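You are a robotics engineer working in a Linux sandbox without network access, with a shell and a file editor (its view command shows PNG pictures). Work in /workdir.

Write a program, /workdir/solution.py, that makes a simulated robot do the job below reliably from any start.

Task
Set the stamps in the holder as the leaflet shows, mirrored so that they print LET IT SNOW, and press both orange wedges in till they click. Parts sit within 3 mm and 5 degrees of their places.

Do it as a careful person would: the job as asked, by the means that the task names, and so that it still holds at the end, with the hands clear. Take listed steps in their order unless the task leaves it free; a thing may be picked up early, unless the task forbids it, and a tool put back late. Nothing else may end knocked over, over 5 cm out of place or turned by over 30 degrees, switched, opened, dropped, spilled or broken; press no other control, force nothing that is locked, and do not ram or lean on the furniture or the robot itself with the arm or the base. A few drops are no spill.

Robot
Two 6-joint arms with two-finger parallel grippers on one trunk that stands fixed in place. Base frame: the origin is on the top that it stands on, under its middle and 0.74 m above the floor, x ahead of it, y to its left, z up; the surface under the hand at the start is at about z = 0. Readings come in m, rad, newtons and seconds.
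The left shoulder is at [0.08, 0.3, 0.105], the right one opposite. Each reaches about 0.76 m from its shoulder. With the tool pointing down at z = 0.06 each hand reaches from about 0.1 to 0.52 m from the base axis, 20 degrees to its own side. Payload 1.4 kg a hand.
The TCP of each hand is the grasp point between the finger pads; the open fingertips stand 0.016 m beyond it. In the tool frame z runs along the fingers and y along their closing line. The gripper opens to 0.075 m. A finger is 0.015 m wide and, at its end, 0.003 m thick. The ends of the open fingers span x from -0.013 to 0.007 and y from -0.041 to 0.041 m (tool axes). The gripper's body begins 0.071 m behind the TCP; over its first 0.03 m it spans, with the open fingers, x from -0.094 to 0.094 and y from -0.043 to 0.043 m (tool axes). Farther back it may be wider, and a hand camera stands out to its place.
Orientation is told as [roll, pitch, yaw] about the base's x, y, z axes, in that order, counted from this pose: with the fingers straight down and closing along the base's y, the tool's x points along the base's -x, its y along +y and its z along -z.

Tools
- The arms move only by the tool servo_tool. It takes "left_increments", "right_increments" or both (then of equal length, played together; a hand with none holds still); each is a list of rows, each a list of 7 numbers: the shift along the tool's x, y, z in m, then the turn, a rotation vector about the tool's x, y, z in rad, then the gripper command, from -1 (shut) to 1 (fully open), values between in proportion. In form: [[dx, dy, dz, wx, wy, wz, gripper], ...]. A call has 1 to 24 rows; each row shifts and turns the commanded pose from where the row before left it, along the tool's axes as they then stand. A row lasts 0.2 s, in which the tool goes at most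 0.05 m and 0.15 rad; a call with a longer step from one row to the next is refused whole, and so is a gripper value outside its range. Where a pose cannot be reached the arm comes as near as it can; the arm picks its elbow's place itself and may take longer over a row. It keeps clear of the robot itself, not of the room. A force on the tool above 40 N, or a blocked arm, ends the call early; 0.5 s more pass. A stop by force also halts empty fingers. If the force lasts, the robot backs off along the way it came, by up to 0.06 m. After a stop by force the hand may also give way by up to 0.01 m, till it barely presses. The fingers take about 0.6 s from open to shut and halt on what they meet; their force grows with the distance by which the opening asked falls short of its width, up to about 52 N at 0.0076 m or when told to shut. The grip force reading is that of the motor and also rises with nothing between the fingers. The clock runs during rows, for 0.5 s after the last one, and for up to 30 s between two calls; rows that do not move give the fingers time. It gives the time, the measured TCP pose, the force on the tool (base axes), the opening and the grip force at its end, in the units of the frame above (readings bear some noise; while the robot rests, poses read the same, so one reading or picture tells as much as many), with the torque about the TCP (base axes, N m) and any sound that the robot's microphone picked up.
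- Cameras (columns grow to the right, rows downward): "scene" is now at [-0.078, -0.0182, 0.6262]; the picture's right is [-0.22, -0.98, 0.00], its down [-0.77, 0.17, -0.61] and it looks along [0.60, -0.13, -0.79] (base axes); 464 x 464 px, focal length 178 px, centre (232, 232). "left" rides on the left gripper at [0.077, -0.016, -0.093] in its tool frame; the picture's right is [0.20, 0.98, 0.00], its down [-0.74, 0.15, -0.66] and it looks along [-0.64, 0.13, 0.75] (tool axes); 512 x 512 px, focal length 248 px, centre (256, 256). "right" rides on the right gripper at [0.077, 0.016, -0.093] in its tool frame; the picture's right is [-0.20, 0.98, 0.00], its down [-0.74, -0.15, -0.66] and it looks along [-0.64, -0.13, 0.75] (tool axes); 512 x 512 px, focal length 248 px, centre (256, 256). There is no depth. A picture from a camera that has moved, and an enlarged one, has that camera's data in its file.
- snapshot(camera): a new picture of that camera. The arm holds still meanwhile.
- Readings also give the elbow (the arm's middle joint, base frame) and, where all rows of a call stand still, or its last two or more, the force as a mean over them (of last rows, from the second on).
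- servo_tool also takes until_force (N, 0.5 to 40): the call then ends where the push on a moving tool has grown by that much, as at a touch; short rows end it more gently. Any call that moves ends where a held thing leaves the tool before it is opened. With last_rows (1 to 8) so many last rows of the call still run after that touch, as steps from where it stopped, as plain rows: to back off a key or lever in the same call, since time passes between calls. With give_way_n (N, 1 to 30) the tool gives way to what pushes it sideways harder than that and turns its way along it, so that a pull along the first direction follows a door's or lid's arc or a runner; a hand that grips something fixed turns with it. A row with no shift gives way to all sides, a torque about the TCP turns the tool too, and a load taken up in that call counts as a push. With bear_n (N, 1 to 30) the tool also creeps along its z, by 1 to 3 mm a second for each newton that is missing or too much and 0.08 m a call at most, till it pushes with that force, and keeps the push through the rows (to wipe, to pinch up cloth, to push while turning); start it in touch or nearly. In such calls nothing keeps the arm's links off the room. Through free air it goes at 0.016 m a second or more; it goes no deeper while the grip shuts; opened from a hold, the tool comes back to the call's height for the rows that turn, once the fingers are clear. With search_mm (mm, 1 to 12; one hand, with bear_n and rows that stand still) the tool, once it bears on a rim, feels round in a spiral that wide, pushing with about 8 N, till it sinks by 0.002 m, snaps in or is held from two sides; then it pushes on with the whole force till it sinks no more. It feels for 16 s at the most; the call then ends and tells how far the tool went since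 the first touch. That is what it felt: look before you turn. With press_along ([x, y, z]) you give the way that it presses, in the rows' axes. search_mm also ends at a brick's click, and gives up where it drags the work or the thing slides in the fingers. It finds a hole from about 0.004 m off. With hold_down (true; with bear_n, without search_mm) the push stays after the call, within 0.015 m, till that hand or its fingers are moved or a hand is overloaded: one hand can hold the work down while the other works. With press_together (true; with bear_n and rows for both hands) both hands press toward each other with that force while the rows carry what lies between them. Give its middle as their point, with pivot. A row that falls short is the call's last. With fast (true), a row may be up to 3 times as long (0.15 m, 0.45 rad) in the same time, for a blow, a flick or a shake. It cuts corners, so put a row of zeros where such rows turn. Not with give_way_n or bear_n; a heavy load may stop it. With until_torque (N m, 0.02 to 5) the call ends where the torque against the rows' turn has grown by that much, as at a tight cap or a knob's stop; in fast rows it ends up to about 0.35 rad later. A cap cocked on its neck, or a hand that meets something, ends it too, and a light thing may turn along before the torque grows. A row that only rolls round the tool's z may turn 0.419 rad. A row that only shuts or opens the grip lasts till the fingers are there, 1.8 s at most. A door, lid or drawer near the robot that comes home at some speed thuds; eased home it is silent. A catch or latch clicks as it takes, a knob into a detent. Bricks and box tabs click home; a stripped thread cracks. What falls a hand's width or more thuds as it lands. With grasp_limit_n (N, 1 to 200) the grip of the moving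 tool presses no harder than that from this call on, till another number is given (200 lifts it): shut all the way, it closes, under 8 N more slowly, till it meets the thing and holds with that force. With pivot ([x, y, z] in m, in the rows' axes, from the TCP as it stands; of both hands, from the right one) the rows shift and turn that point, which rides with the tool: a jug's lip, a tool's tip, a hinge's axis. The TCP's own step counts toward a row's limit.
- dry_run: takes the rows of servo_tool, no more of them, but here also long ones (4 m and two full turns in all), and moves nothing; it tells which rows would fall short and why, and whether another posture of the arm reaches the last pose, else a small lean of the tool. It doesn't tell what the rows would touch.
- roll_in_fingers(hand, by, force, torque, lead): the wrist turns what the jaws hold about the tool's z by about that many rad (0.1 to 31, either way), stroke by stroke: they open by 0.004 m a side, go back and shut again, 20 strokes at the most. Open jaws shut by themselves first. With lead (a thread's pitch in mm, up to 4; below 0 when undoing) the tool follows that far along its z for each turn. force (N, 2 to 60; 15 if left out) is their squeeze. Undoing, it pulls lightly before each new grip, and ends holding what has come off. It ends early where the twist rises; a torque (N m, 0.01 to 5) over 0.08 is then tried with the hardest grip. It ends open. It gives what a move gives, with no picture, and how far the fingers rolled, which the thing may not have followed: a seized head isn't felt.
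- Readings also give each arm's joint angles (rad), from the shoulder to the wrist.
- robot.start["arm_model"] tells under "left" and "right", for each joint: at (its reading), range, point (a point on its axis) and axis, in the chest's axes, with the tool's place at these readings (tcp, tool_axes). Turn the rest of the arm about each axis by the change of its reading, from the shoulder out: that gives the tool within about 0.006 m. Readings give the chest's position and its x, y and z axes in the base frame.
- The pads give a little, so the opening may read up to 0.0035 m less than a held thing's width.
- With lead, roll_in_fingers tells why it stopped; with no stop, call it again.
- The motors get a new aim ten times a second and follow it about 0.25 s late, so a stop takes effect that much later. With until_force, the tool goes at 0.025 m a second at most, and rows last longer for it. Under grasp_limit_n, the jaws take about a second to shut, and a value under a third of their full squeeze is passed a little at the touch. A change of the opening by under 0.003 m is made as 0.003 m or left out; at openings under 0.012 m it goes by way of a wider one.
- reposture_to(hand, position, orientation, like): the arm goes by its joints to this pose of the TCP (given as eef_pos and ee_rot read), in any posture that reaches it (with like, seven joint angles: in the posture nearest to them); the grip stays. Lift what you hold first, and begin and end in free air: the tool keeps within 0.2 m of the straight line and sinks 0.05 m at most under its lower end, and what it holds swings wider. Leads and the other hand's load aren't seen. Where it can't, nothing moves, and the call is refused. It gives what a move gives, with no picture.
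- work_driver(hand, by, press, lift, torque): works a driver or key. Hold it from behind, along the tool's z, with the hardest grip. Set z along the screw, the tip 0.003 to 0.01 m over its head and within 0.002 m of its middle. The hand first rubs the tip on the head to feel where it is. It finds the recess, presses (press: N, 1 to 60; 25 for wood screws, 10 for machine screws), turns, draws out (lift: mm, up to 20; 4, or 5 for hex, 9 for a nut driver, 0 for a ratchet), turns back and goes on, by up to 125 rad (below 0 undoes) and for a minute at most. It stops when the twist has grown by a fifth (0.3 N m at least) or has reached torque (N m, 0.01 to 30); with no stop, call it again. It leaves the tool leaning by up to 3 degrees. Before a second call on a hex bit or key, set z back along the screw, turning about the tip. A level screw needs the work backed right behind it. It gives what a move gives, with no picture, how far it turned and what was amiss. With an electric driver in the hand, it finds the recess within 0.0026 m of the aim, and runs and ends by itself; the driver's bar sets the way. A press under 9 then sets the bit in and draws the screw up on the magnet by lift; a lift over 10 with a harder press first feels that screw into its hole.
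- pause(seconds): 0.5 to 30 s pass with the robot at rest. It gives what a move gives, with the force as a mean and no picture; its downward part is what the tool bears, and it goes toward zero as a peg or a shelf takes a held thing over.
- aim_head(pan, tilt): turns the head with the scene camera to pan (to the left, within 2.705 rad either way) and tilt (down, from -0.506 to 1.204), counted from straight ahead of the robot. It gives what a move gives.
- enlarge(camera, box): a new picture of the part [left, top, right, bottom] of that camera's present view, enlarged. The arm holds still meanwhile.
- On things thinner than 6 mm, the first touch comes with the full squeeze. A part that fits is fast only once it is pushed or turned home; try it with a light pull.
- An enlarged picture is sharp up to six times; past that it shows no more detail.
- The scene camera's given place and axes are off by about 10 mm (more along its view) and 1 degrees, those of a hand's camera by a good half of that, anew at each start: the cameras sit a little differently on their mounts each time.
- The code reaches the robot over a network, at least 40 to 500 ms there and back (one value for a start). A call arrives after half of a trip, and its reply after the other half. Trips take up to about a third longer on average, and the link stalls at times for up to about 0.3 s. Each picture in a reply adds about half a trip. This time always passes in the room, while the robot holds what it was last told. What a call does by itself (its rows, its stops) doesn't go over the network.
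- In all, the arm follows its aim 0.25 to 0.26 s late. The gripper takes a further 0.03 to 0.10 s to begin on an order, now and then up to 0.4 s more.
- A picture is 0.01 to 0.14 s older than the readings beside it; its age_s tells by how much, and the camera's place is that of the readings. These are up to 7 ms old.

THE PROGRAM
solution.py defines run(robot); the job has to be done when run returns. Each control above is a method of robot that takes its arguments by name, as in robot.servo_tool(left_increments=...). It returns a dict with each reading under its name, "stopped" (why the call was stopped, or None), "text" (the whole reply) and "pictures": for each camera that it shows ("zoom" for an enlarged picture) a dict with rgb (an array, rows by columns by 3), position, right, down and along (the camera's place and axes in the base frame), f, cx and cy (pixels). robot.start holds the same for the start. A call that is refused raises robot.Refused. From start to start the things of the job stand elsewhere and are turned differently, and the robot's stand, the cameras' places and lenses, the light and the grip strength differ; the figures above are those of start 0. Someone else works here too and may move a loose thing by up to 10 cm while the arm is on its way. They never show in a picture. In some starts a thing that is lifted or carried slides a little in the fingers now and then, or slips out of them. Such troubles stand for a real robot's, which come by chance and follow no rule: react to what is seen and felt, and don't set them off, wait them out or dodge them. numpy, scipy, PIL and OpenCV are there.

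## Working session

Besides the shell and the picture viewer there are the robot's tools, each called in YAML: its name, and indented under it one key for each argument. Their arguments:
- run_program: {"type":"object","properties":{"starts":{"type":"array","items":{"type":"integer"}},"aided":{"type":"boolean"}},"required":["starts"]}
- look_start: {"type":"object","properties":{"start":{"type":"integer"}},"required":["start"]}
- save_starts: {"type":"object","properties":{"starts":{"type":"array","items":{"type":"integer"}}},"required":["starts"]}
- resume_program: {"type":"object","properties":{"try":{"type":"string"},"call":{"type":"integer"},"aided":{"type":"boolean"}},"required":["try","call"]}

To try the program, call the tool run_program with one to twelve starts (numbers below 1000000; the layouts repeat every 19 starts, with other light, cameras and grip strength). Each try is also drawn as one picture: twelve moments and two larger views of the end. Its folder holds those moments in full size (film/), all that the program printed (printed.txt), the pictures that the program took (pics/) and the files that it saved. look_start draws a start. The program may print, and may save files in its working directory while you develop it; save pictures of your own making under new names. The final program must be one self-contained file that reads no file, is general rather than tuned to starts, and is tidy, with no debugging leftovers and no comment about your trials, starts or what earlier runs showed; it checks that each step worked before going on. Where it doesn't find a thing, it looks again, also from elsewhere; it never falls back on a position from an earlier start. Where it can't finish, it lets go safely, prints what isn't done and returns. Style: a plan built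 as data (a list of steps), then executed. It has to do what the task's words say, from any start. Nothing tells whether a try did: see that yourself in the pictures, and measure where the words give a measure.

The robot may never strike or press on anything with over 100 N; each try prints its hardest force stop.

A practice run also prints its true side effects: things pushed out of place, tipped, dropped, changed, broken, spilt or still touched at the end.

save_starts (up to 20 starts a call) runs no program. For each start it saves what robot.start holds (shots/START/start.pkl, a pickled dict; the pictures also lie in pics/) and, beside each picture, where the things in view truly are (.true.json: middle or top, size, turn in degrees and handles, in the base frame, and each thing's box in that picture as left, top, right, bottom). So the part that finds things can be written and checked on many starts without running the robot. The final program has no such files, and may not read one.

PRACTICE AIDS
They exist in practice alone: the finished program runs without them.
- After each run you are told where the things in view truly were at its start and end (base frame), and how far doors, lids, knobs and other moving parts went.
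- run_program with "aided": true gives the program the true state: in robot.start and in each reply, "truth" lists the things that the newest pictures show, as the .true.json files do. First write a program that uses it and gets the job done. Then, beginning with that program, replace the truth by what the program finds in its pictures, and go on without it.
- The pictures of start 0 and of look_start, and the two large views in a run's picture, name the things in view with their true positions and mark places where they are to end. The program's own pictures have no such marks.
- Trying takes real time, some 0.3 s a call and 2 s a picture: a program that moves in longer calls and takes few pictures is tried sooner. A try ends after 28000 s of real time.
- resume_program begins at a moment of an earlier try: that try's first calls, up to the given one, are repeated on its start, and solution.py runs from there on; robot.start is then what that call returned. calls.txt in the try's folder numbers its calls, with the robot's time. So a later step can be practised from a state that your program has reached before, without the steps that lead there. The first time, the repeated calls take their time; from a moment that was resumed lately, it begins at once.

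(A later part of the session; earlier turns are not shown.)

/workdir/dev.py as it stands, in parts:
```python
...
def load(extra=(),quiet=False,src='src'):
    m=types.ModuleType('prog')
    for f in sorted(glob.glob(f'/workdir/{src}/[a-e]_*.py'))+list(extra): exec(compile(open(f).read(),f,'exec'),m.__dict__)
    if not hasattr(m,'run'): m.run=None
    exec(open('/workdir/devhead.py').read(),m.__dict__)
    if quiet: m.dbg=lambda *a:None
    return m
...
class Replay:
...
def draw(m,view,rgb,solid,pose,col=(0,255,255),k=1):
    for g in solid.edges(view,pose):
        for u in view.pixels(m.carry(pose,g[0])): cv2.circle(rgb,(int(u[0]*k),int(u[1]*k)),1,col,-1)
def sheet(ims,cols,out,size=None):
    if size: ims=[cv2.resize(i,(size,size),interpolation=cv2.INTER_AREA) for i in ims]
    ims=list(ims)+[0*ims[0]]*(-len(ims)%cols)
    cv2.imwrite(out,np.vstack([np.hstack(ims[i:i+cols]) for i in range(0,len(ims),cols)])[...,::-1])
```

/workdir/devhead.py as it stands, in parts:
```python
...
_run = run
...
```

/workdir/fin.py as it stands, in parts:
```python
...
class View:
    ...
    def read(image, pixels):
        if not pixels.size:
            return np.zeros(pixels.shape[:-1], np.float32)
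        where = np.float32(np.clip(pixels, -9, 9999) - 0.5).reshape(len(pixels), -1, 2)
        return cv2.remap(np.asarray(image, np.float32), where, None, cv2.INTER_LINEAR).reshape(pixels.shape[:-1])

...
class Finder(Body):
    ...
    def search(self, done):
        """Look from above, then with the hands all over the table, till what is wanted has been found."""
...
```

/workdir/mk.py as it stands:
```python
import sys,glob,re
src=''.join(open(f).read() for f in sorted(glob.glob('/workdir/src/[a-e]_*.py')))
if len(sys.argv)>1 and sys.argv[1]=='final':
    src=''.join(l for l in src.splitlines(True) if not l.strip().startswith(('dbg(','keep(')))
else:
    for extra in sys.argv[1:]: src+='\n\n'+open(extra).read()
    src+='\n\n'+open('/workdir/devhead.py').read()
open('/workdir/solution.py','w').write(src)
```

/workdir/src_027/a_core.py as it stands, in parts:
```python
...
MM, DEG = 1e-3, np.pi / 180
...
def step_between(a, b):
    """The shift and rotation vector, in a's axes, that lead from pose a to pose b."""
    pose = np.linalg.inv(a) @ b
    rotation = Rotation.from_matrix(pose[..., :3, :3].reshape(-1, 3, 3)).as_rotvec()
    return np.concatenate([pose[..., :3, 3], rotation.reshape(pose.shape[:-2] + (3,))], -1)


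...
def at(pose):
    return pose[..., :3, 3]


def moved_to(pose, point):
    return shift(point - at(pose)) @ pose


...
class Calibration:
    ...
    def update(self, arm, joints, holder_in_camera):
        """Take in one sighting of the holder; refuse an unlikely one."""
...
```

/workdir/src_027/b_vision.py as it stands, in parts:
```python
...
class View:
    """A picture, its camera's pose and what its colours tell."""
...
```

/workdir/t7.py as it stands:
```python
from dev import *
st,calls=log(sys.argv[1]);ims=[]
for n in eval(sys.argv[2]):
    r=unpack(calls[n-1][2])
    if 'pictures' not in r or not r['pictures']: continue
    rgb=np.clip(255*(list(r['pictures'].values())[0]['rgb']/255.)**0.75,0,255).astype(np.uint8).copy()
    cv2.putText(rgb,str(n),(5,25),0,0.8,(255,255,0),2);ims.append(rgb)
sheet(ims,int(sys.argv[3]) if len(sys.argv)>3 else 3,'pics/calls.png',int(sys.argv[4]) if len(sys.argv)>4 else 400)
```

run_program:
  starts: [182,201,166,167,168,159,171,172]

```text
start 182: the program ran to its end; ended at 1055 s after 617 calls; force stops 0; side effects: none; picture: runs/027_start182/film.png
truly, at the start (base frame, m): letter l stamp middle [0.375, 0.269, 0.021], turned -97.0 degrees; letter e stamp middle [0.11, -0.043, 0.017], turned -76.0 degrees; letter t stamp middle [0.322, -0.278, 0.021], turned 62.0 degrees; snowflake peg stamp middle [0.195, 0.344, 0.021], turned 9.0 degrees; letter i stamp middle [0.022, -0.151, 0.013], turned -1.0 degrees; letter t stamp middle [0.438, 0.16, 0.021], turned 127.0 degrees; snowflake peg stamp middle [0.241, 0.291, 0.021], turned -45.0 degrees; letter s stamp middle [0.319, 0.251, 0.021], turned 178.0 degrees; letter n stamp middle [0.398, -0.192, 0.021], turned -178.0 degrees; letter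 o stamp middle [0.178, -0.1, 0.021], turned 7.0 degrees; letter w stamp middle [0.429, -0.092, 0.021], turned -167.0 degrees; snowflake peg stamp middle [0.144, -0.309, 0.021], turned 62.0 degrees; locking wedge middle [0.435, 0.046, 0.017], turned 12.0 degrees; locking wedge middle [0.349, 0.022, 0.017], turned -147.0 degrees; snowflake t-shirt middle [0.233, 0.529, 0.032], its own corners (two of the hem, then the upper outer ends) [[0.154, 0.525, 0.001], [0.226, 0.533, 0.001], [0.282, 0.431, 0.001], [0.178, 0.606, 0.001]], the middle of its top edge [0.317, 0.506, 0.005], 20% lying open; greeting leaflet middle [0.577, 0.044, 0.133], turned -92.0 degrees
truly, at the end (base frame, m): letter l stamp middle [0.279, -0.04, 0.03], turned -90.0 degrees; letter e stamp middle [0.278, -0.016, 0.03], turned -90.0 degrees; letter t stamp middle [0.278, 0.081, 0.03], turned -90.0 degrees; snowflake peg stamp middle [0.232, -0.04, 0.03], turned 90.0 degrees; letter i stamp middle [0.278, 0.056, 0.03], turned -91.0 degrees; letter t stamp middle [0.278, 0.008, 0.03], turned -90.0 degrees; snowflake peg stamp middle [0.278, 0.032, 0.03], turned -90.0 degrees; letter s stamp middle [0.233, -0.016, 0.03], turned -90.0 degrees; letter n stamp middle [0.232, 0.008, 0.03], turned -90.0 degrees; letter o stamp middle [0.232, 0.032, 0.03], turned 90.0 degrees; letter w stamp middle [0.232, 0.056, 0.03], turned -90.0 degrees; snowflake peg stamp middle [0.232, 0.08, 0.03], turned -90.0 degrees; locking wedge middle [0.232, 0.102, 0.029], turned -90.0 degrees; locking wedge middle [0.278, 0.102, 0.029], turned -90.0 degrees; snowflake t-shirt middle [0.233, 0.529, 0.032], its own corners (two of the hem, then the upper outer ends) [[0.154, 0.525, 0.001], [0.226, 0.533, 0.001], [0.282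, 0.431, 0.001], [0.178, 0.606, 0.001]], the middle of its top edge [0.317, 0.506, 0.005], 20% lying open
Done: both rows are set and both wedges have clicked.

start 201: the program ran to its end; ended at 1156 s after 630 calls; force stops 0; side effects: none; picture: runs/027_start201/film.png
truly, at the start (base frame, m): letter l stamp middle [0.375, 0.269, 0.021], turned -97.0 degrees; letter e stamp middle [0.11, -0.043, 0.017], turned -76.0 degrees; letter t stamp middle [0.322, -0.278, 0.021], turned 62.0 degrees; snowflake peg stamp middle [0.195, 0.344, 0.021], turned 9.0 degrees; letter i stamp middle [0.022, -0.151, 0.013], turned -1.0 degrees; letter t stamp middle [0.438, 0.16, 0.021], turned 127.0 degrees; snowflake peg stamp middle [0.241, 0.291, 0.021], turned -45.0 degrees; letter s stamp middle [0.319, 0.251, 0.021], turned 178.0 degrees; letter n stamp middle [0.398, -0.192, 0.021], turned -178.0 degrees; letter o stamp middle [0.178, -0.1, 0.021], turned 7.0 degrees; letter w stamp middle [0.429, -0.092, 0.021], turned -167.0 degrees; snowflake peg stamp middle [0.144, -0.309, 0.021], turned 62.0 degrees; locking wedge middle [0.435, 0.046, 0.017], turned 12.0 degrees; locking wedge middle [0.349, 0.022, 0.017], turned -147.0 degrees; snowflake t-shirt middle [0.233, 0.529, 0.032], its own corners (two of the hem, then the upper outer ends) [[0.154, 0.525, 0.001], [0.226, 0.533, 0.001], [0.282, 0.431, 0.001], [0.178, 0.606, 0.001]], the middle of its top edge [0.317, 0.506, 0.005], 20% lying open; greeting leaflet middle [0.577, 0.044, 0.133], turned -92.0 degrees
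truly, at the end (base frame, m): letter l stamp middle [0.278, -0.04, 0.03], turned -90.0 degrees; letter e stamp middle [0.278, -0.016, 0.03], turned -90.0 degrees; letter t stamp middle [0.278, 0.08, 0.03], turned -90.0 degrees; snowflake peg stamp middle [0.232, -0.04, 0.03], turned 90.0 degrees; letter i stamp middle [0.278, 0.056, 0.03], turned -90.0 degrees; letter t stamp middle [0.278, 0.008, 0.03], turned -90.0 degrees; snowflake peg stamp middle [0.278, 0.032, 0.03], turned 90.0 degrees; letter s stamp middle [0.232, -0.016, 0.03], turned -90.0 degrees; letter n stamp middle [0.232, 0.008, 0.03], turned -90.0 degrees; letter o stamp middle [0.232, 0.032, 0.03], turned 90.0 degrees; letter w stamp middle [0.232, 0.056, 0.03], turned -90.0 degrees; snowflake peg stamp middle [0.232, 0.08, 0.03], turned 90.0 degrees; locking wedge middle [0.232, 0.102, 0.029], turned -90.0 degrees; locking wedge middle [0.278, 0.102, 0.029], turned -91.0 degrees; snowflake t-shirt middle [0.233, 0.529, 0.032], its own corners (two of the hem, then the upper outer ends) [[0.154, 0.525, 0.001], [0.226, 0.533, 0.001], [0.282, 0.431, 0.001], [0.178, 0.606, 0.001]], the middle of its top edge [0.317, 0.506, 0.005], 20% lying open
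Done: both rows are set and both wedges have clicked.

start 166: the program ran to its end; ended at 710 s after 447 calls; force stops 0; side effects: none; picture: runs/027_start166/film.png
truly, at the start (base frame, m): letter l stamp middle [0.278, -0.018, 0.021], turned -90.0 degrees; letter t stamp middle [0.382, -0.448, 0.021], turned 178.0 degrees; snowflake peg stamp middle [0.169, 0.103, 0.021], turned 53.0 degrees; letter t stamp middle [0.417, -0.109, 0.021], turned -127.0 degrees; snowflake peg stamp middle [0.08, 0.051, 0.013], turned 53.0 degrees; letter s stamp middle [0.344, 0.098, 0.021], turned -132.0 degrees; letter n stamp middle [0.401, -0.394, 0.021], turned 148.0 degrees; letter o stamp middle [0.16, 0.052, 0.021], turned -33.0 degrees; letter w stamp middle [0.364, -0.29, 0.021], turned 137.0 degrees; snowflake peg stamp middle [0.234, -0.344, 0.021], turned 152.0 degrees; locking wedge middle [0.346, -0.106, 0.017], turned -101.0 degrees; locking wedge middle [0.318, -0.018, 0.017], turned -10.0 degrees; snowflake t-shirt middle [0.233, 0.329, 0.032], its own corners (two of the hem, then the upper outer ends) [[0.154, 0.325, 0.001], [0.226, 0.333, 0.001], [0.282, 0.231, 0.001], [0.178, 0.406, 0.001]], the middle of its top edge [0.317, 0.306, 0.005], 20% lying open; green project board middle [0.295, -0.17, 0.004], turned -90.0 degrees; greeting leaflet middle [0.57, -0.17, 0.133], turned -90.0 degrees; stamp holder middle [0.255, -0.17, 0.018], turned -90.0 degrees
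truly, at the end (base frame, m): letter l stamp middle [0.278, -0.24, 0.03], turned -90.0 degrees; letter e stamp middle [0.278, -0.216, 0.03], turned -90.0 degrees; letter t stamp middle [0.278, -0.12, 0.03], turned -90.0 degrees; snowflake peg stamp middle [0.232, -0.12, 0.03], turned 90.0 degrees; letter i stamp middle [0.278, -0.144, 0.03], turned 90.0 degrees; letter t stamp middle [0.278, -0.192, 0.03], turned -90.0 degrees; snowflake peg stamp middle [0.232, -0.24, 0.03], turned 90.0 degrees; letter s stamp middle [0.232, -0.216, 0.03], turned -90.0 degrees; letter n stamp middle [0.232, -0.192, 0.03], turned -90.0 degrees; letter o stamp middle [0.232, -0.168, 0.03], turned -90.0 degrees; letter w stamp middle [0.232, -0.144, 0.03], turned -90.0 degrees; snowflake peg stamp middle [0.278, -0.168, 0.03], turned -90.0 degrees; locking wedge middle [0.278, -0.098, 0.029], turned -91.0 degrees; locking wedge middle [0.232, -0.098, 0.029], turned -91.0 degrees; snowflake t-shirt middle [0.233, 0.329, 0.032], its own corners (two of the hem, then the upper outer ends) [[0.154, 0.325, 0.001], [0.226, 0.333, 0.001], [0.282, 0.231, 0.001], [0.178, 0.406, 0.001]], the middle of its top edge [0.317, 0.306, 0.005], 20% lying open
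Done: both rows are set and both wedges have clicked.

start 167: the program ran to its end; ended at 1161 s after 603 calls; force stops 0; side effects: none; picture: runs/027_start167/film.png
truly, at the start (base frame, m): letter l stamp middle [0.328, 0.032, 0.021], turned -90.0 degrees; letter e stamp middle [0.124, -0.248, 0.013], turned 9.0 degrees; letter t stamp middle [0.395, -0.4, 0.021], turned 119.0 degrees; snowflake peg stamp middle [0.184, 0.109, 0.021], turned -69.0 degrees; letter i stamp middle [0.204, -0.183, 0.021], turned -142.0 degrees; letter t stamp middle [0.367, 0.099, 0.021], turned 4.0 degrees; snowflake peg stamp middle [0.278, 0.093, 0.021], turned 177.0 degrees; letter s stamp middle [0.407, 0.204, 0.021], turned -76.0 degrees; letter n stamp middle [0.453, -0.346, 0.021], turned -65.0 degrees; letter o stamp middle [0.177, 0.048, 0.021], turned 172.0 degrees; letter w stamp middle [0.392, -0.112, 0.021], turned 10.0 degrees; snowflake peg stamp middle [0.201, -0.456, 0.021], turned -44.0 degrees; locking wedge middle [0.488, -0.071, 0.017], turned -10.0 degrees; locking wedge middle [0.459, -0.218, 0.017], turned -26.0 degrees; snowflake t-shirt middle [0.283, 0.379, 0.032], its own corners (two of the hem, then the upper outer ends) [[0.204, 0.375, 0.001], [0.276, 0.383, 0.001], [0.332, 0.281, 0.001], [0.228, 0.456, 0.001]], the middle of its top edge [0.367, 0.356, 0.005], 20% lying open; green project board middle [0.345, -0.12, 0.004], turned -90.0 degrees
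truly, at the end (base frame, m): letter l stamp middle [0.328, -0.19, 0.03], turned -90.0 degrees; letter e stamp middle [0.328, -0.166, 0.03], turned -90.0 degrees; letter t stamp middle [0.328, -0.07, 0.03], turned -90.0 degrees; snowflake peg stamp middle [0.282, -0.19, 0.03], turned -90.0 degrees; letter i stamp middle [0.328, -0.094, 0.03], turned -90.0 degrees; letter t stamp middle [0.328, -0.142, 0.03], turned -90.0 degrees; snowflake peg stamp middle [0.328, -0.118, 0.03], turned 90.0 degrees; letter s stamp middle [0.282, -0.166, 0.03], turned -90.0 degrees; letter n stamp middle [0.282, -0.142, 0.03], turned 90.0 degrees; letter o stamp middle [0.282, -0.118, 0.03], turned 90.0 degrees; letter w stamp middle [0.282, -0.093, 0.03], turned -90.0 degrees; snowflake peg stamp middle [0.282, -0.069, 0.03], turned 90.0 degrees; locking wedge middle [0.282, -0.048, 0.029], turned -90.0 degrees; locking wedge middle [0.328, -0.048, 0.029], turned 90.0 degrees
Done: both rows are set and both wedges have clicked.

start 168: the program ran to its end; ended at 1012 s after 597 calls; force stops 0; side effects: none; picture: runs/027_start168/film.png
truly, at the start (base frame, m): letter l stamp middle [0.43, 0.104, 0.021], turned -8.0 degrees; letter e stamp middle [0.178, -0.298, 0.021], turned 111.0 degrees; letter t stamp middle [0.42, -0.412, 0.021], turned 162.0 degrees; snowflake peg stamp middle [0.232, 0.086, 0.021], turned -53.0 degrees; letter t stamp middle [0.486, 0.012, 0.021], turned -166.0 degrees; snowflake peg stamp middle [0.142, 0.189, 0.012], turned -91.0 degrees; letter s stamp middle [0.379, 0.171, 0.021], turned 121.0 degrees; letter n stamp middle [0.334, -0.449, 0.021], turned -129.0 degrees; letter o stamp middle [0.283, 0.014, 0.021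], turned -131.0 degrees; letter w stamp middle [0.367, -0.283, 0.021], turned 18.0 degrees; snowflake peg stamp middle [0.163, -0.17, 0.018], turned 55.0 degrees; locking wedge middle [0.447, -0.277, 0.017], turned -126.0 degrees; locking wedge middle [0.501, -0.154, 0.017], turned 177.0 degrees; snowflake t-shirt middle [0.283, 0.379, 0.032], its own corners (two of the hem, then the upper outer ends) [[0.204, 0.375, 0.001], [0.276, 0.383, 0.001], [0.332, 0.281, 0.001], [0.228, 0.456, 0.001]], the middle of its top edge [0.367, 0.356, 0.005], 20% lying open; green project board middle [0.345, -0.12, 0.004], turned -90.0 degrees; stamp holder middle [0.305, -0.12, 0.018], turned -90.0 degrees
truly, at the end (base frame, m): letter l stamp middle [0.328, -0.19, 0.03], turned -90.0 degrees; letter e stamp middle [0.328, -0.166, 0.03], turned -90.0 degrees; letter t stamp middle [0.328, -0.07, 0.03], turned -90.0 degrees; snowflake peg stamp middle [0.282, -0.19, 0.03], turned -90.0 degrees; letter i stamp middle [0.328, -0.094, 0.03], turned -90.0 degrees; letter t stamp middle [0.328, -0.142, 0.03], turned -90.0 degrees; snowflake peg stamp middle [0.282, -0.069, 0.03], turned 90.0 degrees; letter s stamp middle [0.282, -0.166, 0.03], turned -90.0 degrees; letter n stamp middle [0.282, -0.142, 0.03], turned 90.0 degrees; letter o stamp middle [0.282, -0.117, 0.03], turned -90.0 degrees; letter w stamp middle [0.282, -0.093, 0.03], turned -90.0 degrees; snowflake peg stamp middle [0.328, -0.118, 0.03], turned 90.0 degrees; locking wedge middle [0.282, -0.047, 0.029], turned -89.0 degrees; locking wedge middle [0.328, -0.047, 0.029], turned -90.0 degrees
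Done: both rows are set and both wedges have clicked.

start 159: the program ran to its end; ended at 770 s after 501 calls; force stops 0; side effects: none; picture: runs/027_start159/film.png
truly, at the start (base frame, m): letter l stamp middle [0.363, 0.058, 0.021], turned -21.0 degrees; letter e stamp middle [0.279, -0.354, 0.021], turned -159.0 degrees; letter t stamp middle [0.398, -0.554, 0.021], turned -27.0 degrees; snowflake peg stamp middle [0.289, -0.074, 0.021], turned 111.0 degrees; letter i stamp middle [0.151, -0.422, 0.012], turned -62.0 degrees; letter t stamp middle [0.334, -0.067, 0.021], turned 138.0 degrees; snowflake peg stamp middle [0.203, 0.067, 0.021], turned -39.0 degrees; letter s stamp middle [0.409, 0.013, 0.021], turned 115.0 degrees; letter n stamp middle [0.359, -0.491, 0.021], turned -107.0 degrees; letter o stamp middle [0.243, 0.009, 0.021], turned 93.0 degrees; letter w stamp middle [0.412, -0.429, 0.021], turned 62.0 degrees; snowflake peg stamp middle [0.181, -0.356, 0.021], turned -139.0 degrees; locking wedge middle [0.379, -0.191, 0.017], turned -16.0 degrees; locking wedge middle [0.405, -0.357, 0.017], turned -26.0 degrees; snowflake t-shirt middle [0.283, 0.279, 0.032], its own corners (two of the hem, then the upper outer ends) [[0.204, 0.275, 0.001], [0.276, 0.283, 0.001], [0.332, 0.181, 0.001], [0.228, 0.356, 0.001]], the middle of its top edge [0.367, 0.256, 0.005], 20% lying open; stamp holder middle [0.305, -0.22, 0.018], turned -90.0 degrees
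truly, at the end (base frame, m): letter l stamp middle [0.328, -0.29, 0.03], turned -90.0 degrees; letter e stamp middle [0.328, -0.266, 0.03], turned -90.0 degrees; letter t stamp middle [0.328, -0.17, 0.03], turned -90.0 degrees; snowflake peg stamp middle [0.328, -0.218, 0.03], turned 90.0 degrees; letter i stamp middle [0.328, -0.194, 0.03], turned -90.0 degrees; letter t stamp middle [0.328, -0.242, 0.03], turned -90.0 degrees; snowflake peg stamp middle [0.282, -0.17, 0.03], turned -90.0 degrees; letter s stamp middle [0.282, -0.266, 0.03], turned -90.0 degrees; letter n stamp middle [0.281, -0.242, 0.03], turned 90.0 degrees; letter o stamp middle [0.282, -0.218, 0.03], turned 90.0 degrees; letter w stamp middle [0.282, -0.194, 0.03], turned -90.0 degrees; snowflake peg stamp middle [0.282, -0.29, 0.03], turned -90.0 degrees; locking wedge middle [0.328, -0.147, 0.029], turned -90.0 degrees; locking wedge middle [0.282, -0.147, 0.029], turned 90.0 degrees
Done: both rows are set and both wedges have clicked.

start 171: the program ran to its end; ended at 1039 s after 607 calls; force stops 0; side effects: none; picture: runs/027_start171/film.png
truly, at the start (base frame, m): letter l stamp middle [0.375, 0.164, 0.021], turned 159.0 degrees; letter t stamp middle [0.35, -0.449, 0.021], turned 24.0 degrees; snowflake peg stamp middle [0.298, 0.111, 0.021], turned 18.0 degrees; letter i stamp middle [0.258, -0.347, 0.021], turned 37.0 degrees; letter t stamp middle [0.386, 0.064, 0.021], turned 164.0 degrees; snowflake peg stamp middle [0.23, 0.115, 0.021], turned 92.0 degrees; letter s stamp middle [0.3, 0.056, 0.021], turned 125.0 degrees; letter n stamp middle [0.363, -0.392, 0.021], turned 168.0 degrees; letter o stamp middle [0.19, 0.125, 0.021], turned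 176.0 degrees; letter w stamp middle [0.429, -0.023, 0.021], turned -51.0 degrees; snowflake peg stamp middle [0.181, -0.294, 0.021], turned 167.0 degrees; locking wedge middle [0.483, 0.003, 0.017], turned -97.0 degrees; locking wedge middle [0.348, -0.312, 0.017], turned -62.0 degrees; snowflake t-shirt middle [0.283, 0.379, 0.032], its own corners (two of the hem, then the upper outer ends) [[0.204, 0.375, 0.001], [0.276, 0.383, 0.001], [0.332, 0.281, 0.001], [0.228, 0.456, 0.001]], the middle of its top edge [0.367, 0.356, 0.005], 20% lying open; green project board middle [0.345, -0.12, 0.004], turned -90.0 degrees; stamp holder middle [0.305, -0.12, 0.018], turned -90.0 degrees
truly, at the end (base frame, m): letter l stamp middle [0.328, -0.19, 0.03], turned -90.0 degrees; letter e stamp middle [0.328, -0.166, 0.03], turned -90.0 degrees; letter t stamp middle [0.328, -0.069, 0.03], turned -90.0 degrees; snowflake peg stamp middle [0.282, -0.19, 0.03], turned 90.0 degrees; letter i stamp middle [0.328, -0.094, 0.03], turned 90.0 degrees; letter t stamp middle [0.328, -0.142, 0.03], turned -90.0 degrees; snowflake peg stamp middle [0.282, -0.07, 0.03], turned 90.0 degrees; letter s stamp middle [0.282, -0.166, 0.03], turned -90.0 degrees; letter n stamp middle [0.282, -0.142, 0.03], turned -90.0 degrees; letter o stamp middle [0.282, -0.118, 0.03], turned 90.0 degrees; letter w stamp middle [0.282, -0.094, 0.03], turned -90.0 degrees; snowflake peg stamp middle [0.328, -0.118, 0.03], turned -90.0 degrees; locking wedge middle [0.282, -0.047, 0.029], turned -90.0 degrees; locking wedge middle [0.328, -0.047, 0.029], turned 91.0 degrees
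Done: both rows are set and both wedges have clicked.

start 172: the program ran to its end; ended at 734 s after 459 calls; force stops 0; side effects: none; picture: runs/027_start172/film.png
truly, at the start (base frame, m): letter l stamp middle [0.307, -0.04, 0.021], turned -117.0 degrees; letter t stamp middle [0.436, -0.424, 0.021], turned -179.0 degrees; snowflake peg stamp middle [0.195, 0.135, 0.021], turned 98.0 degrees; letter i stamp middle [0.228, -0.527, 0.012], turned 19.0 degrees; letter t stamp middle [0.445, -0.009, 0.021], turned -129.0 degrees; snowflake peg stamp middle [0.12, 0.074, 0.013], turned -87.0 degrees; letter s stamp middle [0.333, 0.069, 0.021], turned -159.0 degrees; letter n stamp middle [0.354, -0.397, 0.021], turned -25.0 degrees; letter o stamp middle [0.194, 0.058, 0.021], turned -125.0 degrees; letter w stamp middle [0.489, -0.144, 0.021], turned 180.0 degrees; snowflake peg stamp middle [0.205, -0.32, 0.021], turned -154.0 degrees; locking wedge middle [0.343, 0.008, 0.017], turned 120.0 degrees; locking wedge middle [0.407, -0.321, 0.017], turned 108.0 degrees; snowflake t-shirt middle [0.283, 0.329, 0.032], its own corners (two of the hem, then the upper outer ends) [[0.204, 0.325, 0.001], [0.276, 0.333, 0.001], [0.332, 0.231, 0.001], [0.228, 0.406, 0.001]], the middle of its top edge [0.367, 0.306, 0.005], 20% lying open; green project board middle [0.345, -0.17, 0.004], turned -90.0 degrees; stamp holder middle [0.305, -0.17, 0.018], turned -90.0 degrees
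truly, at the end (base frame, m): letter l stamp middle [0.328, -0.24, 0.03], turned -90.0 degrees; letter e stamp middle [0.328, -0.216, 0.03], turned -90.0 degrees; letter t stamp middle [0.328, -0.119, 0.03], turned -90.0 degrees; snowflake peg stamp middle [0.282, -0.12, 0.03], turned 90.0 degrees; letter i stamp middle [0.328, -0.144, 0.03], turned 90.0 degrees; letter t stamp middle [0.328, -0.192, 0.03], turned -90.0 degrees; snowflake peg stamp middle [0.282, -0.24, 0.03], turned -90.0 degrees; letter s stamp middle [0.282, -0.216, 0.03], turned -90.0 degrees; letter n stamp middle [0.282, -0.192, 0.03], turned 90.0 degrees; letter o stamp middle [0.282, -0.168, 0.03], turned -90.0 degrees; letter w stamp middle [0.282, -0.144, 0.03], turned -90.0 degrees; snowflake peg stamp middle [0.328, -0.168, 0.03], turned -90.0 degrees; locking wedge middle [0.282, -0.097, 0.029], turned -90.0 degrees; locking wedge middle [0.328, -0.097, 0.029], turned -90.0 degrees
Done: both rows are set and both wedges have clicked.
```

```bash
cd /workdir; for r in runs/027_start*; do echo "$(basename $r): $(grep -h 'MISHAP\|UNDO\|REFUSED' $r/notes.txt | cut -d' ' -f2- | cut -c1-60 | sort | uniq -c | tr '\n' ';') picks $(grep -c PICK $r/notes.txt) cal $(grep ' errors ' $r/notes.txt | awk '{printf "%s/%s ",$3,$4}')"; done
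python3 mk.py final; cp solution.py fin.py; wc -l fin.py; awk 'length>120{print FILENAME":"NR": "length}' fin.py | tr '\n' ' '; echo
cat > lint.py <<'E'
import ast,sys,re
src=open(sys.argv[1]).read();t=ast.parse(src)
for f in ast.walk(t):
    if isinstance(f,ast.FunctionDef):
        st={n.id for n in ast.walk(f) if isinstance(n,ast.Name) and isinstance(n.ctx,ast.Store)}|{h.name for h in ast.walk(f) if isinstance(h,ast.ExceptHandler) and h.name}|{a.arg for a in f.args.args}
        ld={n.id for n in ast.walk(f) if isinstance(n,ast.Name) and isinstance(n.ctx,ast.Load)}
        u=st-ld-{'_','self'}
        if u: print('unused',f.name,f.lineno,u)
        if len(re.findall(r'\b'+f.name+r'\b',src))<2 and f.name not in('run','__init__'): print('uncalled',f.name)
for n in {n.id for n in ast.walk(t) if isinstance(n,ast.Name) and n.id.isupper()}|{n.attr for n in ast.walk(t) if isinstance(n,ast.Attribute) and isinstance(n.ctx,ast.Store)}:
    if len(re.findall(r'\b'+n+r'\b',src))<2: print('once',n)
print([l for l in src.splitlines() if re.search(r'\b(dbg|keep)\(|open\(|truth',l)])
E
python3 lint.py fin.py
```

```text
027_start159:  picks 21 cal 6/6 6/6 
027_start166:  picks 17 cal 6/6 6/6 
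027_start167:       1 MISHAP a pose was out of reach;      1 MISHAP the part is not where it was;      1 MISHAP the part needs another grip;      1 MISHAP the part slipped out; picks 26 cal 6/6 6/6 
027_start168:       2 MISHAP the part is not where it was;      4 MISHAP the part needs another grip; picks 30 cal 6/6 6/6 
027_start171:       1 MISHAP the part slipped out;      1 MISHAP the spot is taken; picks 25 cal 6/6 6/6 
027_start172:  picks 18 cal 6/6 6/6 
027_start182:  picks 25 cal 6/6 6/6 
027_start201:       2 MISHAP a pose was out of reach;      1 MISHAP the part needs another grip; picks 26 cal 6/6 6/6 
1815 fin.py
fin.py:197: 122 fin.py:879: 121 fin.py:995: 121 fin.py:1267: 128 fin.py:1274: 122 fin.py:1355: 126 fin.py:1402: 159 
unused visit 1408 {'mishap'}
unused set_part 1496 {'mishap'}
unused put_down 1657 {'cost'}
unused insert 1684 {'met'}
unused press_wedge 1731 {'mishap'}
once BOARD_HALF
[]
```

```bash
cd /workdir; f=runs/027_start168/notes.txt; n=$(grep -n MISHAP $f | head -1 | cut -d: -f1); tail -n +$((n-6)) $f | grep "PICK\|PUT\|MISHAP\|  is \|part? .* [01]\.[5-9]\|part? .* 1\.\|moved\|=====" | cut -c1-110 | head -48; for s in 171; do f=runs/027_start$s/notes.txt; for n in $(grep -n "MISHAP the spot" $f | cut -d: -f1); do echo "-- $s"; sed -n "$((n-5)),$((n))p" $f | cut -c1-170; done; done
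```

```text
[90] MISHAP the part is not where it was
[94]  part? wedge 0.868 [ 498.11 -153.19   21.58]
[94]   moved [  0.7    3.    -4.49 -14.    -2.28  -1.79]
[94]   is wedge [0. 0. 0.] up [-0.03  0.97  0.24] yaw -4.724
[94]  part? stamp 0.728 [423.28  -7.3   20.  ]
[98]  part? stamp 1.086 [421.96  -6.72  21.77]
[98]   moved new
[98]   is L [0.98 0.75 0.58] up [-0.  0.  1.] yaw -243.832
[98]  part? stamp 0.982 [489.39  13.93  20.  ]
[98] PICK L right 0.127 [424.17 -11.22  38.65] tilt 10.000 skew 0.000
[100]  part? stamp 1.221 [422.98  -5.49  22.62]
[100]   moved [ 1.46  0.66  0.85 -0.    0.   -0.17]
[100]   is L [0.99 0.77 0.59] up [0. 0. 1.] yaw -244.000
[119] ===== set E in row 1
[119] PICK E right 0.702 [ 183.88 -306.01   39.65] tilt 20.000 skew 0.000
[122]  part? stamp 1.171 [ 181.08 -300.     21.98]
[122]   moved [-1.24  0.35 -1.91  0.   -0.   -0.  ]
[122]   is E [0.96 0.76 0.75] up [-0.  0.  1.] yaw -248.121
[140] ===== set T in row 1
[140] PICK T right 0.990 [483.5    9.47  38.5 ] tilt -25.000 skew 0.000
[142]  part? stamp 1.186 [488.78  10.78  21.59]
[142]   moved [-0.14 -0.02 -0.21  0.    0.   -0.27]
[142]   is T [0.97 0.78 0.78] up [-0. -0.  1.] yaw -166.103
[147] PUT 1.219 [ 0.42 -0.08  0.01] -25.000
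[153] PICK T right 0.032 [413.78 -78.48  37.29] tilt 5.000 skew 0.000
[155]  part? stamp 1.207 [415.42 -82.3   22.38]
[155]   moved [-0.61  0.48  2.35 -0.   -0.    0.45]
[155]   is T [0.98 0.8  0.8 ] up [ 0. -0.  1.] yaw -59.657
[173] ===== set * in row 1
[173] PICK * right 0.566 [ 158.79 -164.66   42.62] tilt -1.198 skew 0.000
[175]  part? stamp 1.058 [ 165.18 -170.11   20.44]
[175]   moved [ 0.25  6.35 -0.76 -5.89 -0.31 -3.13]
[175]   is * [0.88 0.88 0.67] up [0.29 0.21 0.93] yaw -128.176
[193] ===== set I in row 1
[193] PICK I right 0.000 [ 251.7  -406.01   40.6 ] tilt -0.000 skew 0.000
[195]  part? stamp 1.227 [ 248.56 -404.96   22.93]
[195]   moved [ 0.52  1.26 -0.17  0.   -0.    0.32]
[195]   is I [0.98 0.98 0.78] up [-0.  0.  1.] yaw -9.185
[213] ===== set T in row 1
[213] PICK T right 0.000 [ 425.33 -414.84   38.76] tilt -0.000 skew 0.000
[215]  part? stamp 1.208 [ 422.62 -413.83   20.86]
[215]   moved [ 0.15  0.89 -0.41  0.   -0.    0.19]
[215]   is T [0.98 0.8  0.8 ] up [ 0. -0.  1.] yaw -197.359
[233] ===== set wedge in row 1
[235]  part? stamp 0.941 [287.7   15.86  20.  ]
[235]   moved [ 1.45 -0.9  -3.97 -0.   -0.    0.96]
[235]   is O [0.92 0.92 0.89] up [ 0. -0.  1.] yaw -129.649
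[235] PICK wedge right 3.500 [ 494.34 -152.42   38.76] tilt -19.033 skew 0.000
-- 171
[119]   grasp 0.550 [-0.94 -0.   18.54] [-0.94 -0.   18.54] [-0. -0. -0.]
[119] PUT 1.914 [ 0.25 -0.26  0.01] -50.000
[120]   play right 16 t 246.000 [ 233.77 -247.43   71.56] F [0.5, -0.2, 0.2] w 0.023  
[121]   grasp 0.550 [-0.94 -0.   18.54] [-0.94 -0.   18.54] [0. 0. 0.]
[122]   play right 9 t 247.700 [ 234.34 -250.     67.67] F [0.9, -1.8, -2.0] w 0.023 stopped in row 4 (right hand): the force on the tool changed by as much as was asked;
[122] MISHAP the spot is taken
```

```bash
cd /workdir; awk -F'[][]' '$2>=104 && $2<=140' runs/027_start171/notes.txt | grep -v "  off\|part? .* -\?0\.[0-6]" | cut -c1-140 | head -52; python3 t7.py 027_start171 "range(108,132)" 4 330
```

```text
[104]   play right 6 t 216.200 [ 335.46 -190.22   47.14] F [0.8, 1.5, 2.2] w 0.023 stopped in row 3 (right hand): the force on the tool chan
[104]   floor [-0.28 -1.27  1.16  0.13 -0.07 -0.37]
[105]   play right 1 t 217.300 [ 335.16 -190.62   46.93] F [1.6, 1.1, -1.4] w 0.034  
[106]   play right 4 t 218.700 [ 335.93 -191.22   77.42] F [0.0, -0.2, -1.4] w 0.034  
[107]   holder 0.977 [-0.41 -1.34 -0.04  0.13  0.07  0.03]
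[108]   seated L [0.96 0.45 0.24 0.4 ] 0.958
[108] ===== set E in row 1
[109]   play right 24 t 224.800 [ 162.49 -357.38   78.49] F [0.8, -0.4, 0.2] w 0.034  
[110]  part? stamp 1.008 [ 151.61 -340.51   18.96]
[110]   moved [ 1.77 -0.19 -3.95  0.35 -0.   -0.  ]
[110]   is None [0.01 0.   0.  ] up [-1. -0.  0.] yaw 89.193
[110]  part? stamp 0.830 [ 183.59 -296.86   22.24]
[111]   play right 4 t 228.400 [ 161.01 -359.87   77.08] F [1.4, 0.3, 1.5] w 0.034  
[112]  part? stamp 0.998 [ 151.45 -340.72   19.03]
[112]   moved [-0.07  0.09 -0.25 -0.18 -0.    0.  ]
[112]   is None [0.01 0.   0.  ] up [-1.  0.  0.] yaw -269.830
[112] PICK None right 5.654 [ 158.53 -350.     32.22] tilt 35.000 skew -36.000
[113]   play right 8 t 234.100 [ 158.77 -351.32   71.55] F [-0.5, 1.5, 0.6] w 0.043  
[114]  part? stamp 0.957 [ 153.18 -341.9    22.64]
[114]   moved [-3.61 -2.   -0.63  0.55 -0.   -0.  ]
[114]   is None [0.05 0.04 0.02] up [-1.  0.  0.] yaw -2.679
[115]   play right 2 t 236.900 [ 160.03 -352.55   62.34] F [-0.4, 0.8, 0.8] w 0.043  
[116]   play right 8 t 239.100 [ 159.98 -351.57   36.52] F [-0.5, 0.5, 0.3] w 0.043  
[117]   play right 1 t 240.200 [ 158.25 -350.64   38.26] F [1.6, -3.0, 0.8] w 0.023  
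[118]   play right 5 t 241.800 [ 158.86 -351.73   76.13] F [0.4, 0.9, -0.8] w 0.023  
[119]   grasp 0.550 [-0.94 -0.   18.54] [-0.94 -0.   18.54] [-0. -0. -0.]
[119] PUT 1.914 [ 0.25 -0.26  0.01] -50.000
[120]   play right 16 t 246.000 [ 233.77 -247.43   71.56] F [0.5, -0.2, 0.2] w 0.023  
[121]   grasp 0.550 [-0.94 -0.   18.54] [-0.94 -0.   18.54] [0. 0. 0.]
[122]   play right 9 t 247.700 [ 234.34 -250.     67.67] F [0.9, -1.8, -2.0] w 0.023 stopped in row 4 (right hand): the force on the tool ch
[122] MISHAP the spot is taken
[123]   play right 4 t 249.200 [ 235.54 -248.72   97.36] F [-0.1, -0.6, -2.7] w 0.023  
[124]   play right 10 t 251.800 [ 364.67 -307.21  242.27] F [-1.0, 0.3, -1.1] w 0.023  
[124] PUT 1.939 [ 0.32 -0.26  0.01] -45.000
[125]   play right 8 t 254.100 [ 301.11 -253.54   72.49] F [1.1, 0.3, 1.1] w 0.023  
[126]   grasp 0.840 [ 4.21 -0.25 24.08] [-0.94 -0.   18.54] [  0.03 -11.79  -0.04]
[127]   play right 8 t 256.700 [ 301.28 -253.67   49.79] F [-0.1, 0.2, 1.8] w 0.023  
[128]   play right 11 t 258.500 [ 302.11 -252.87   45.57] F [-2.3, -0.5, 2.0] w 0.023 stopped in row 6 (right hand): the force on the tool c
[128]   landed [-3.03  1.88 -4.21 -0.5   0.28  0.16]
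[129]   play right 1 t 259.600 [ 302.12 -253.78   44.86] F [-1.5, -0.1, 0.8] w 0.034  
[130]   play right 4 t 261.000 [ 302.46 -253.35   75.49] F [0.0, -0.3, -2.3] w 0.034  
[131]   play right 9 t 263.600 [ 259.38 -253.     78.84] F [-2.3, 0.9, -1.4] w 0.034  
[132]  part? stamp 1.170 [ 261.51 -251.34   22.79]
[132]   moved new
[132]   is I [0.99 0.99 0.79] up [-0. -0.  1.] yaw 41.954
[133]   play right 8 t 266.900 [ 300.62 -132.68  129.11] F [0.9, 1.2, 0.1] w 0.034  
[134]   seated L [0.98 0.47 0.24 0.41] 0.984
[134]  part? stamp 0.775 [438.88 -23.33  20.  ]
[134]   moved [ 4.28  1.75 -2.69 -0.    0.    0.86]
[134]   is W [0.91 0.72 0.68] up [-0. -0.  1.] yaw -50.064
[134]  part? stamp 0.973 [395.79  64.64  20.  ]
[134]   moved [ 5.01  0.93 -3.81 -0.   -0.   -0.55]
```

View /workdir/pics/calls.png

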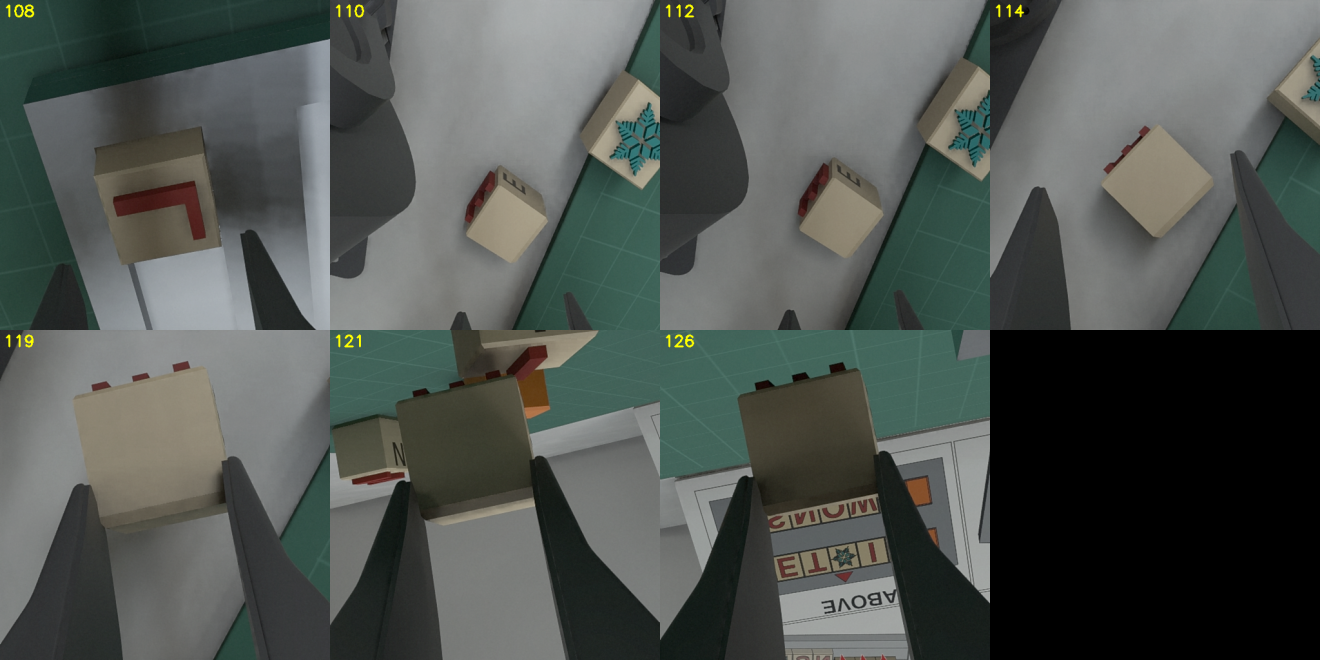

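```bash
cd /workdir; cat > t40.py <<'E'
from dev import *
m=load(quiet=True,src=sys.argv[1]);globals().update({k:v for k,v in m.__dict__.items() if k[0]!='_' and k!='log'})
vi=m.View.__init__;ims=[]
def init(s,p,pl,g): vi(s,p,pl,g); s.rgb=p['rgb']
m.View.__init__=init
f0=m.View.fit;calls=eval(sys.argv[3])
def fit(v,shape,start,spread,reaches,axes=None):
    pose,sh=f0(v,shape,start,spread,reaches,axes)
    if len(m._calls) in calls and axes is not None:
        print(len(m._calls),sh,at(np.linalg.inv(axes)@start)*1e3,at(np.linalg.inv(axes)@pose)*1e3,step_between(moved_to(start,0),moved_to(pose,0))[3:]/DEG)
        rgb=v.rgb.copy();draw(m,v,rgb,shape,start,(255,0,255));draw(m,v,rgb,shape,pose);ims.append(rgb)
    return pose,sh
m.View.fit=fit
try: m._run(Replay(sys.argv[2],m,max(calls)))
except End as e: print(e)
sheet(ims[:9:3]+ims[9:18:3],3,'pics/fit.png',360)
E
python3 t40.py src_027 027_start171 "[119,121]"; cat runs/02[4-7]*/notes.txt | grep "  grasp" | awk '{printf "%.1f\n",$3}' | sort | uniq -c | tr '\n' ';'
```

```text
119 [0.35 0.  ] [-0.94 -0.   18.54] [-0.86 -0.17 18.61] [-0.   -1.01 -0.03]
119 [0.32 0.  ] [-0.94 -0.   18.54] [-0.02 -0.17 18.98] [ 0.   -0.4  -0.01]
119 [0.12 0.  ] [-0.94 -0.   18.54] [ 0.41 -0.27 19.18] [-0.  -0.4  0. ]
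119 [0.36 0.  ] [-3.27  0.   21.8 ] [-2.63 -0.25 22.29] [ 0.   -1.39 -0.03]
119 [0.33 0.  ] [-3.27  0.   21.8 ] [-4.17 -0.17 22.15] [-0.   -0.44 -0.03]
119 [0.09 0.  ] [-3.27  0.   21.8 ] [-3.52 -0.25 21.71] [-0.    0.31 -0.  ]
119 [0.4 0. ] [-5.59  0.01 25.06] [-5.36 -0.28 25.29] [-0.   -1.05 -0.03]
119 [0.35 0.  ] [-5.59  0.01 25.06] [-4.85 -0.29 24.76] [ 0.    0.1  -0.01]
119 [0.11 0.  ] [-5.59  0.01 25.06] [-5.06 -0.35 25.45] [-0.   -0.22 -0.  ]
121 [0.39 0.  ] [-0.94 -0.   18.54] [ 1.29 -0.27 19.95] [-0.   -0.41 -0.02]
121 [0.29 0.  ] [-0.94 -0.   18.54] [-0.48 -0.12 18.6 ] [-0.01  0.08 -0.03]
121 [0.2  0.02] [-0.94 -0.   18.54] [-0.63 -0.22 18.55] [0.03 0.29 0.  ]
121 [0.2 0. ] [ 2.11 -0.   21.13] [ 3.77 -0.22 22.37] [ 0.    0.01 -0.01]
121 [0.15 0.31] [ 2.11 -0.   21.13] [ 3.07 -0.17 21.38] [-0.03  0.66 -0.03]
121 [0.16 0.03] [ 2.11 -0.   21.13] [ 2.42 -0.2  21.04] [ 0.02  0.06 -0.  ]
121 [0.28 0.21] [ 5.16 -0.01 23.72] [ 5.19 -0.15 24.13] [-0.02 -0.31 -0.02]
121 [0.27 0.35] [ 5.16 -0.01 23.72] [ 5.91 -0.07 25.04] [-0.03  0.55 -0.01]
121 [0.41 0.2 ] [ 5.16 -0.01 23.72] [ 5.65 -0.13 25.32] [ 0.   -3.15 -0.02]
end of log
     10 0.6;     13 0.7;     21 0.8;     45 0.9;    104 1.0;    339 1.1;    383 1.2;    201 1.3;     11 1.4;
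```

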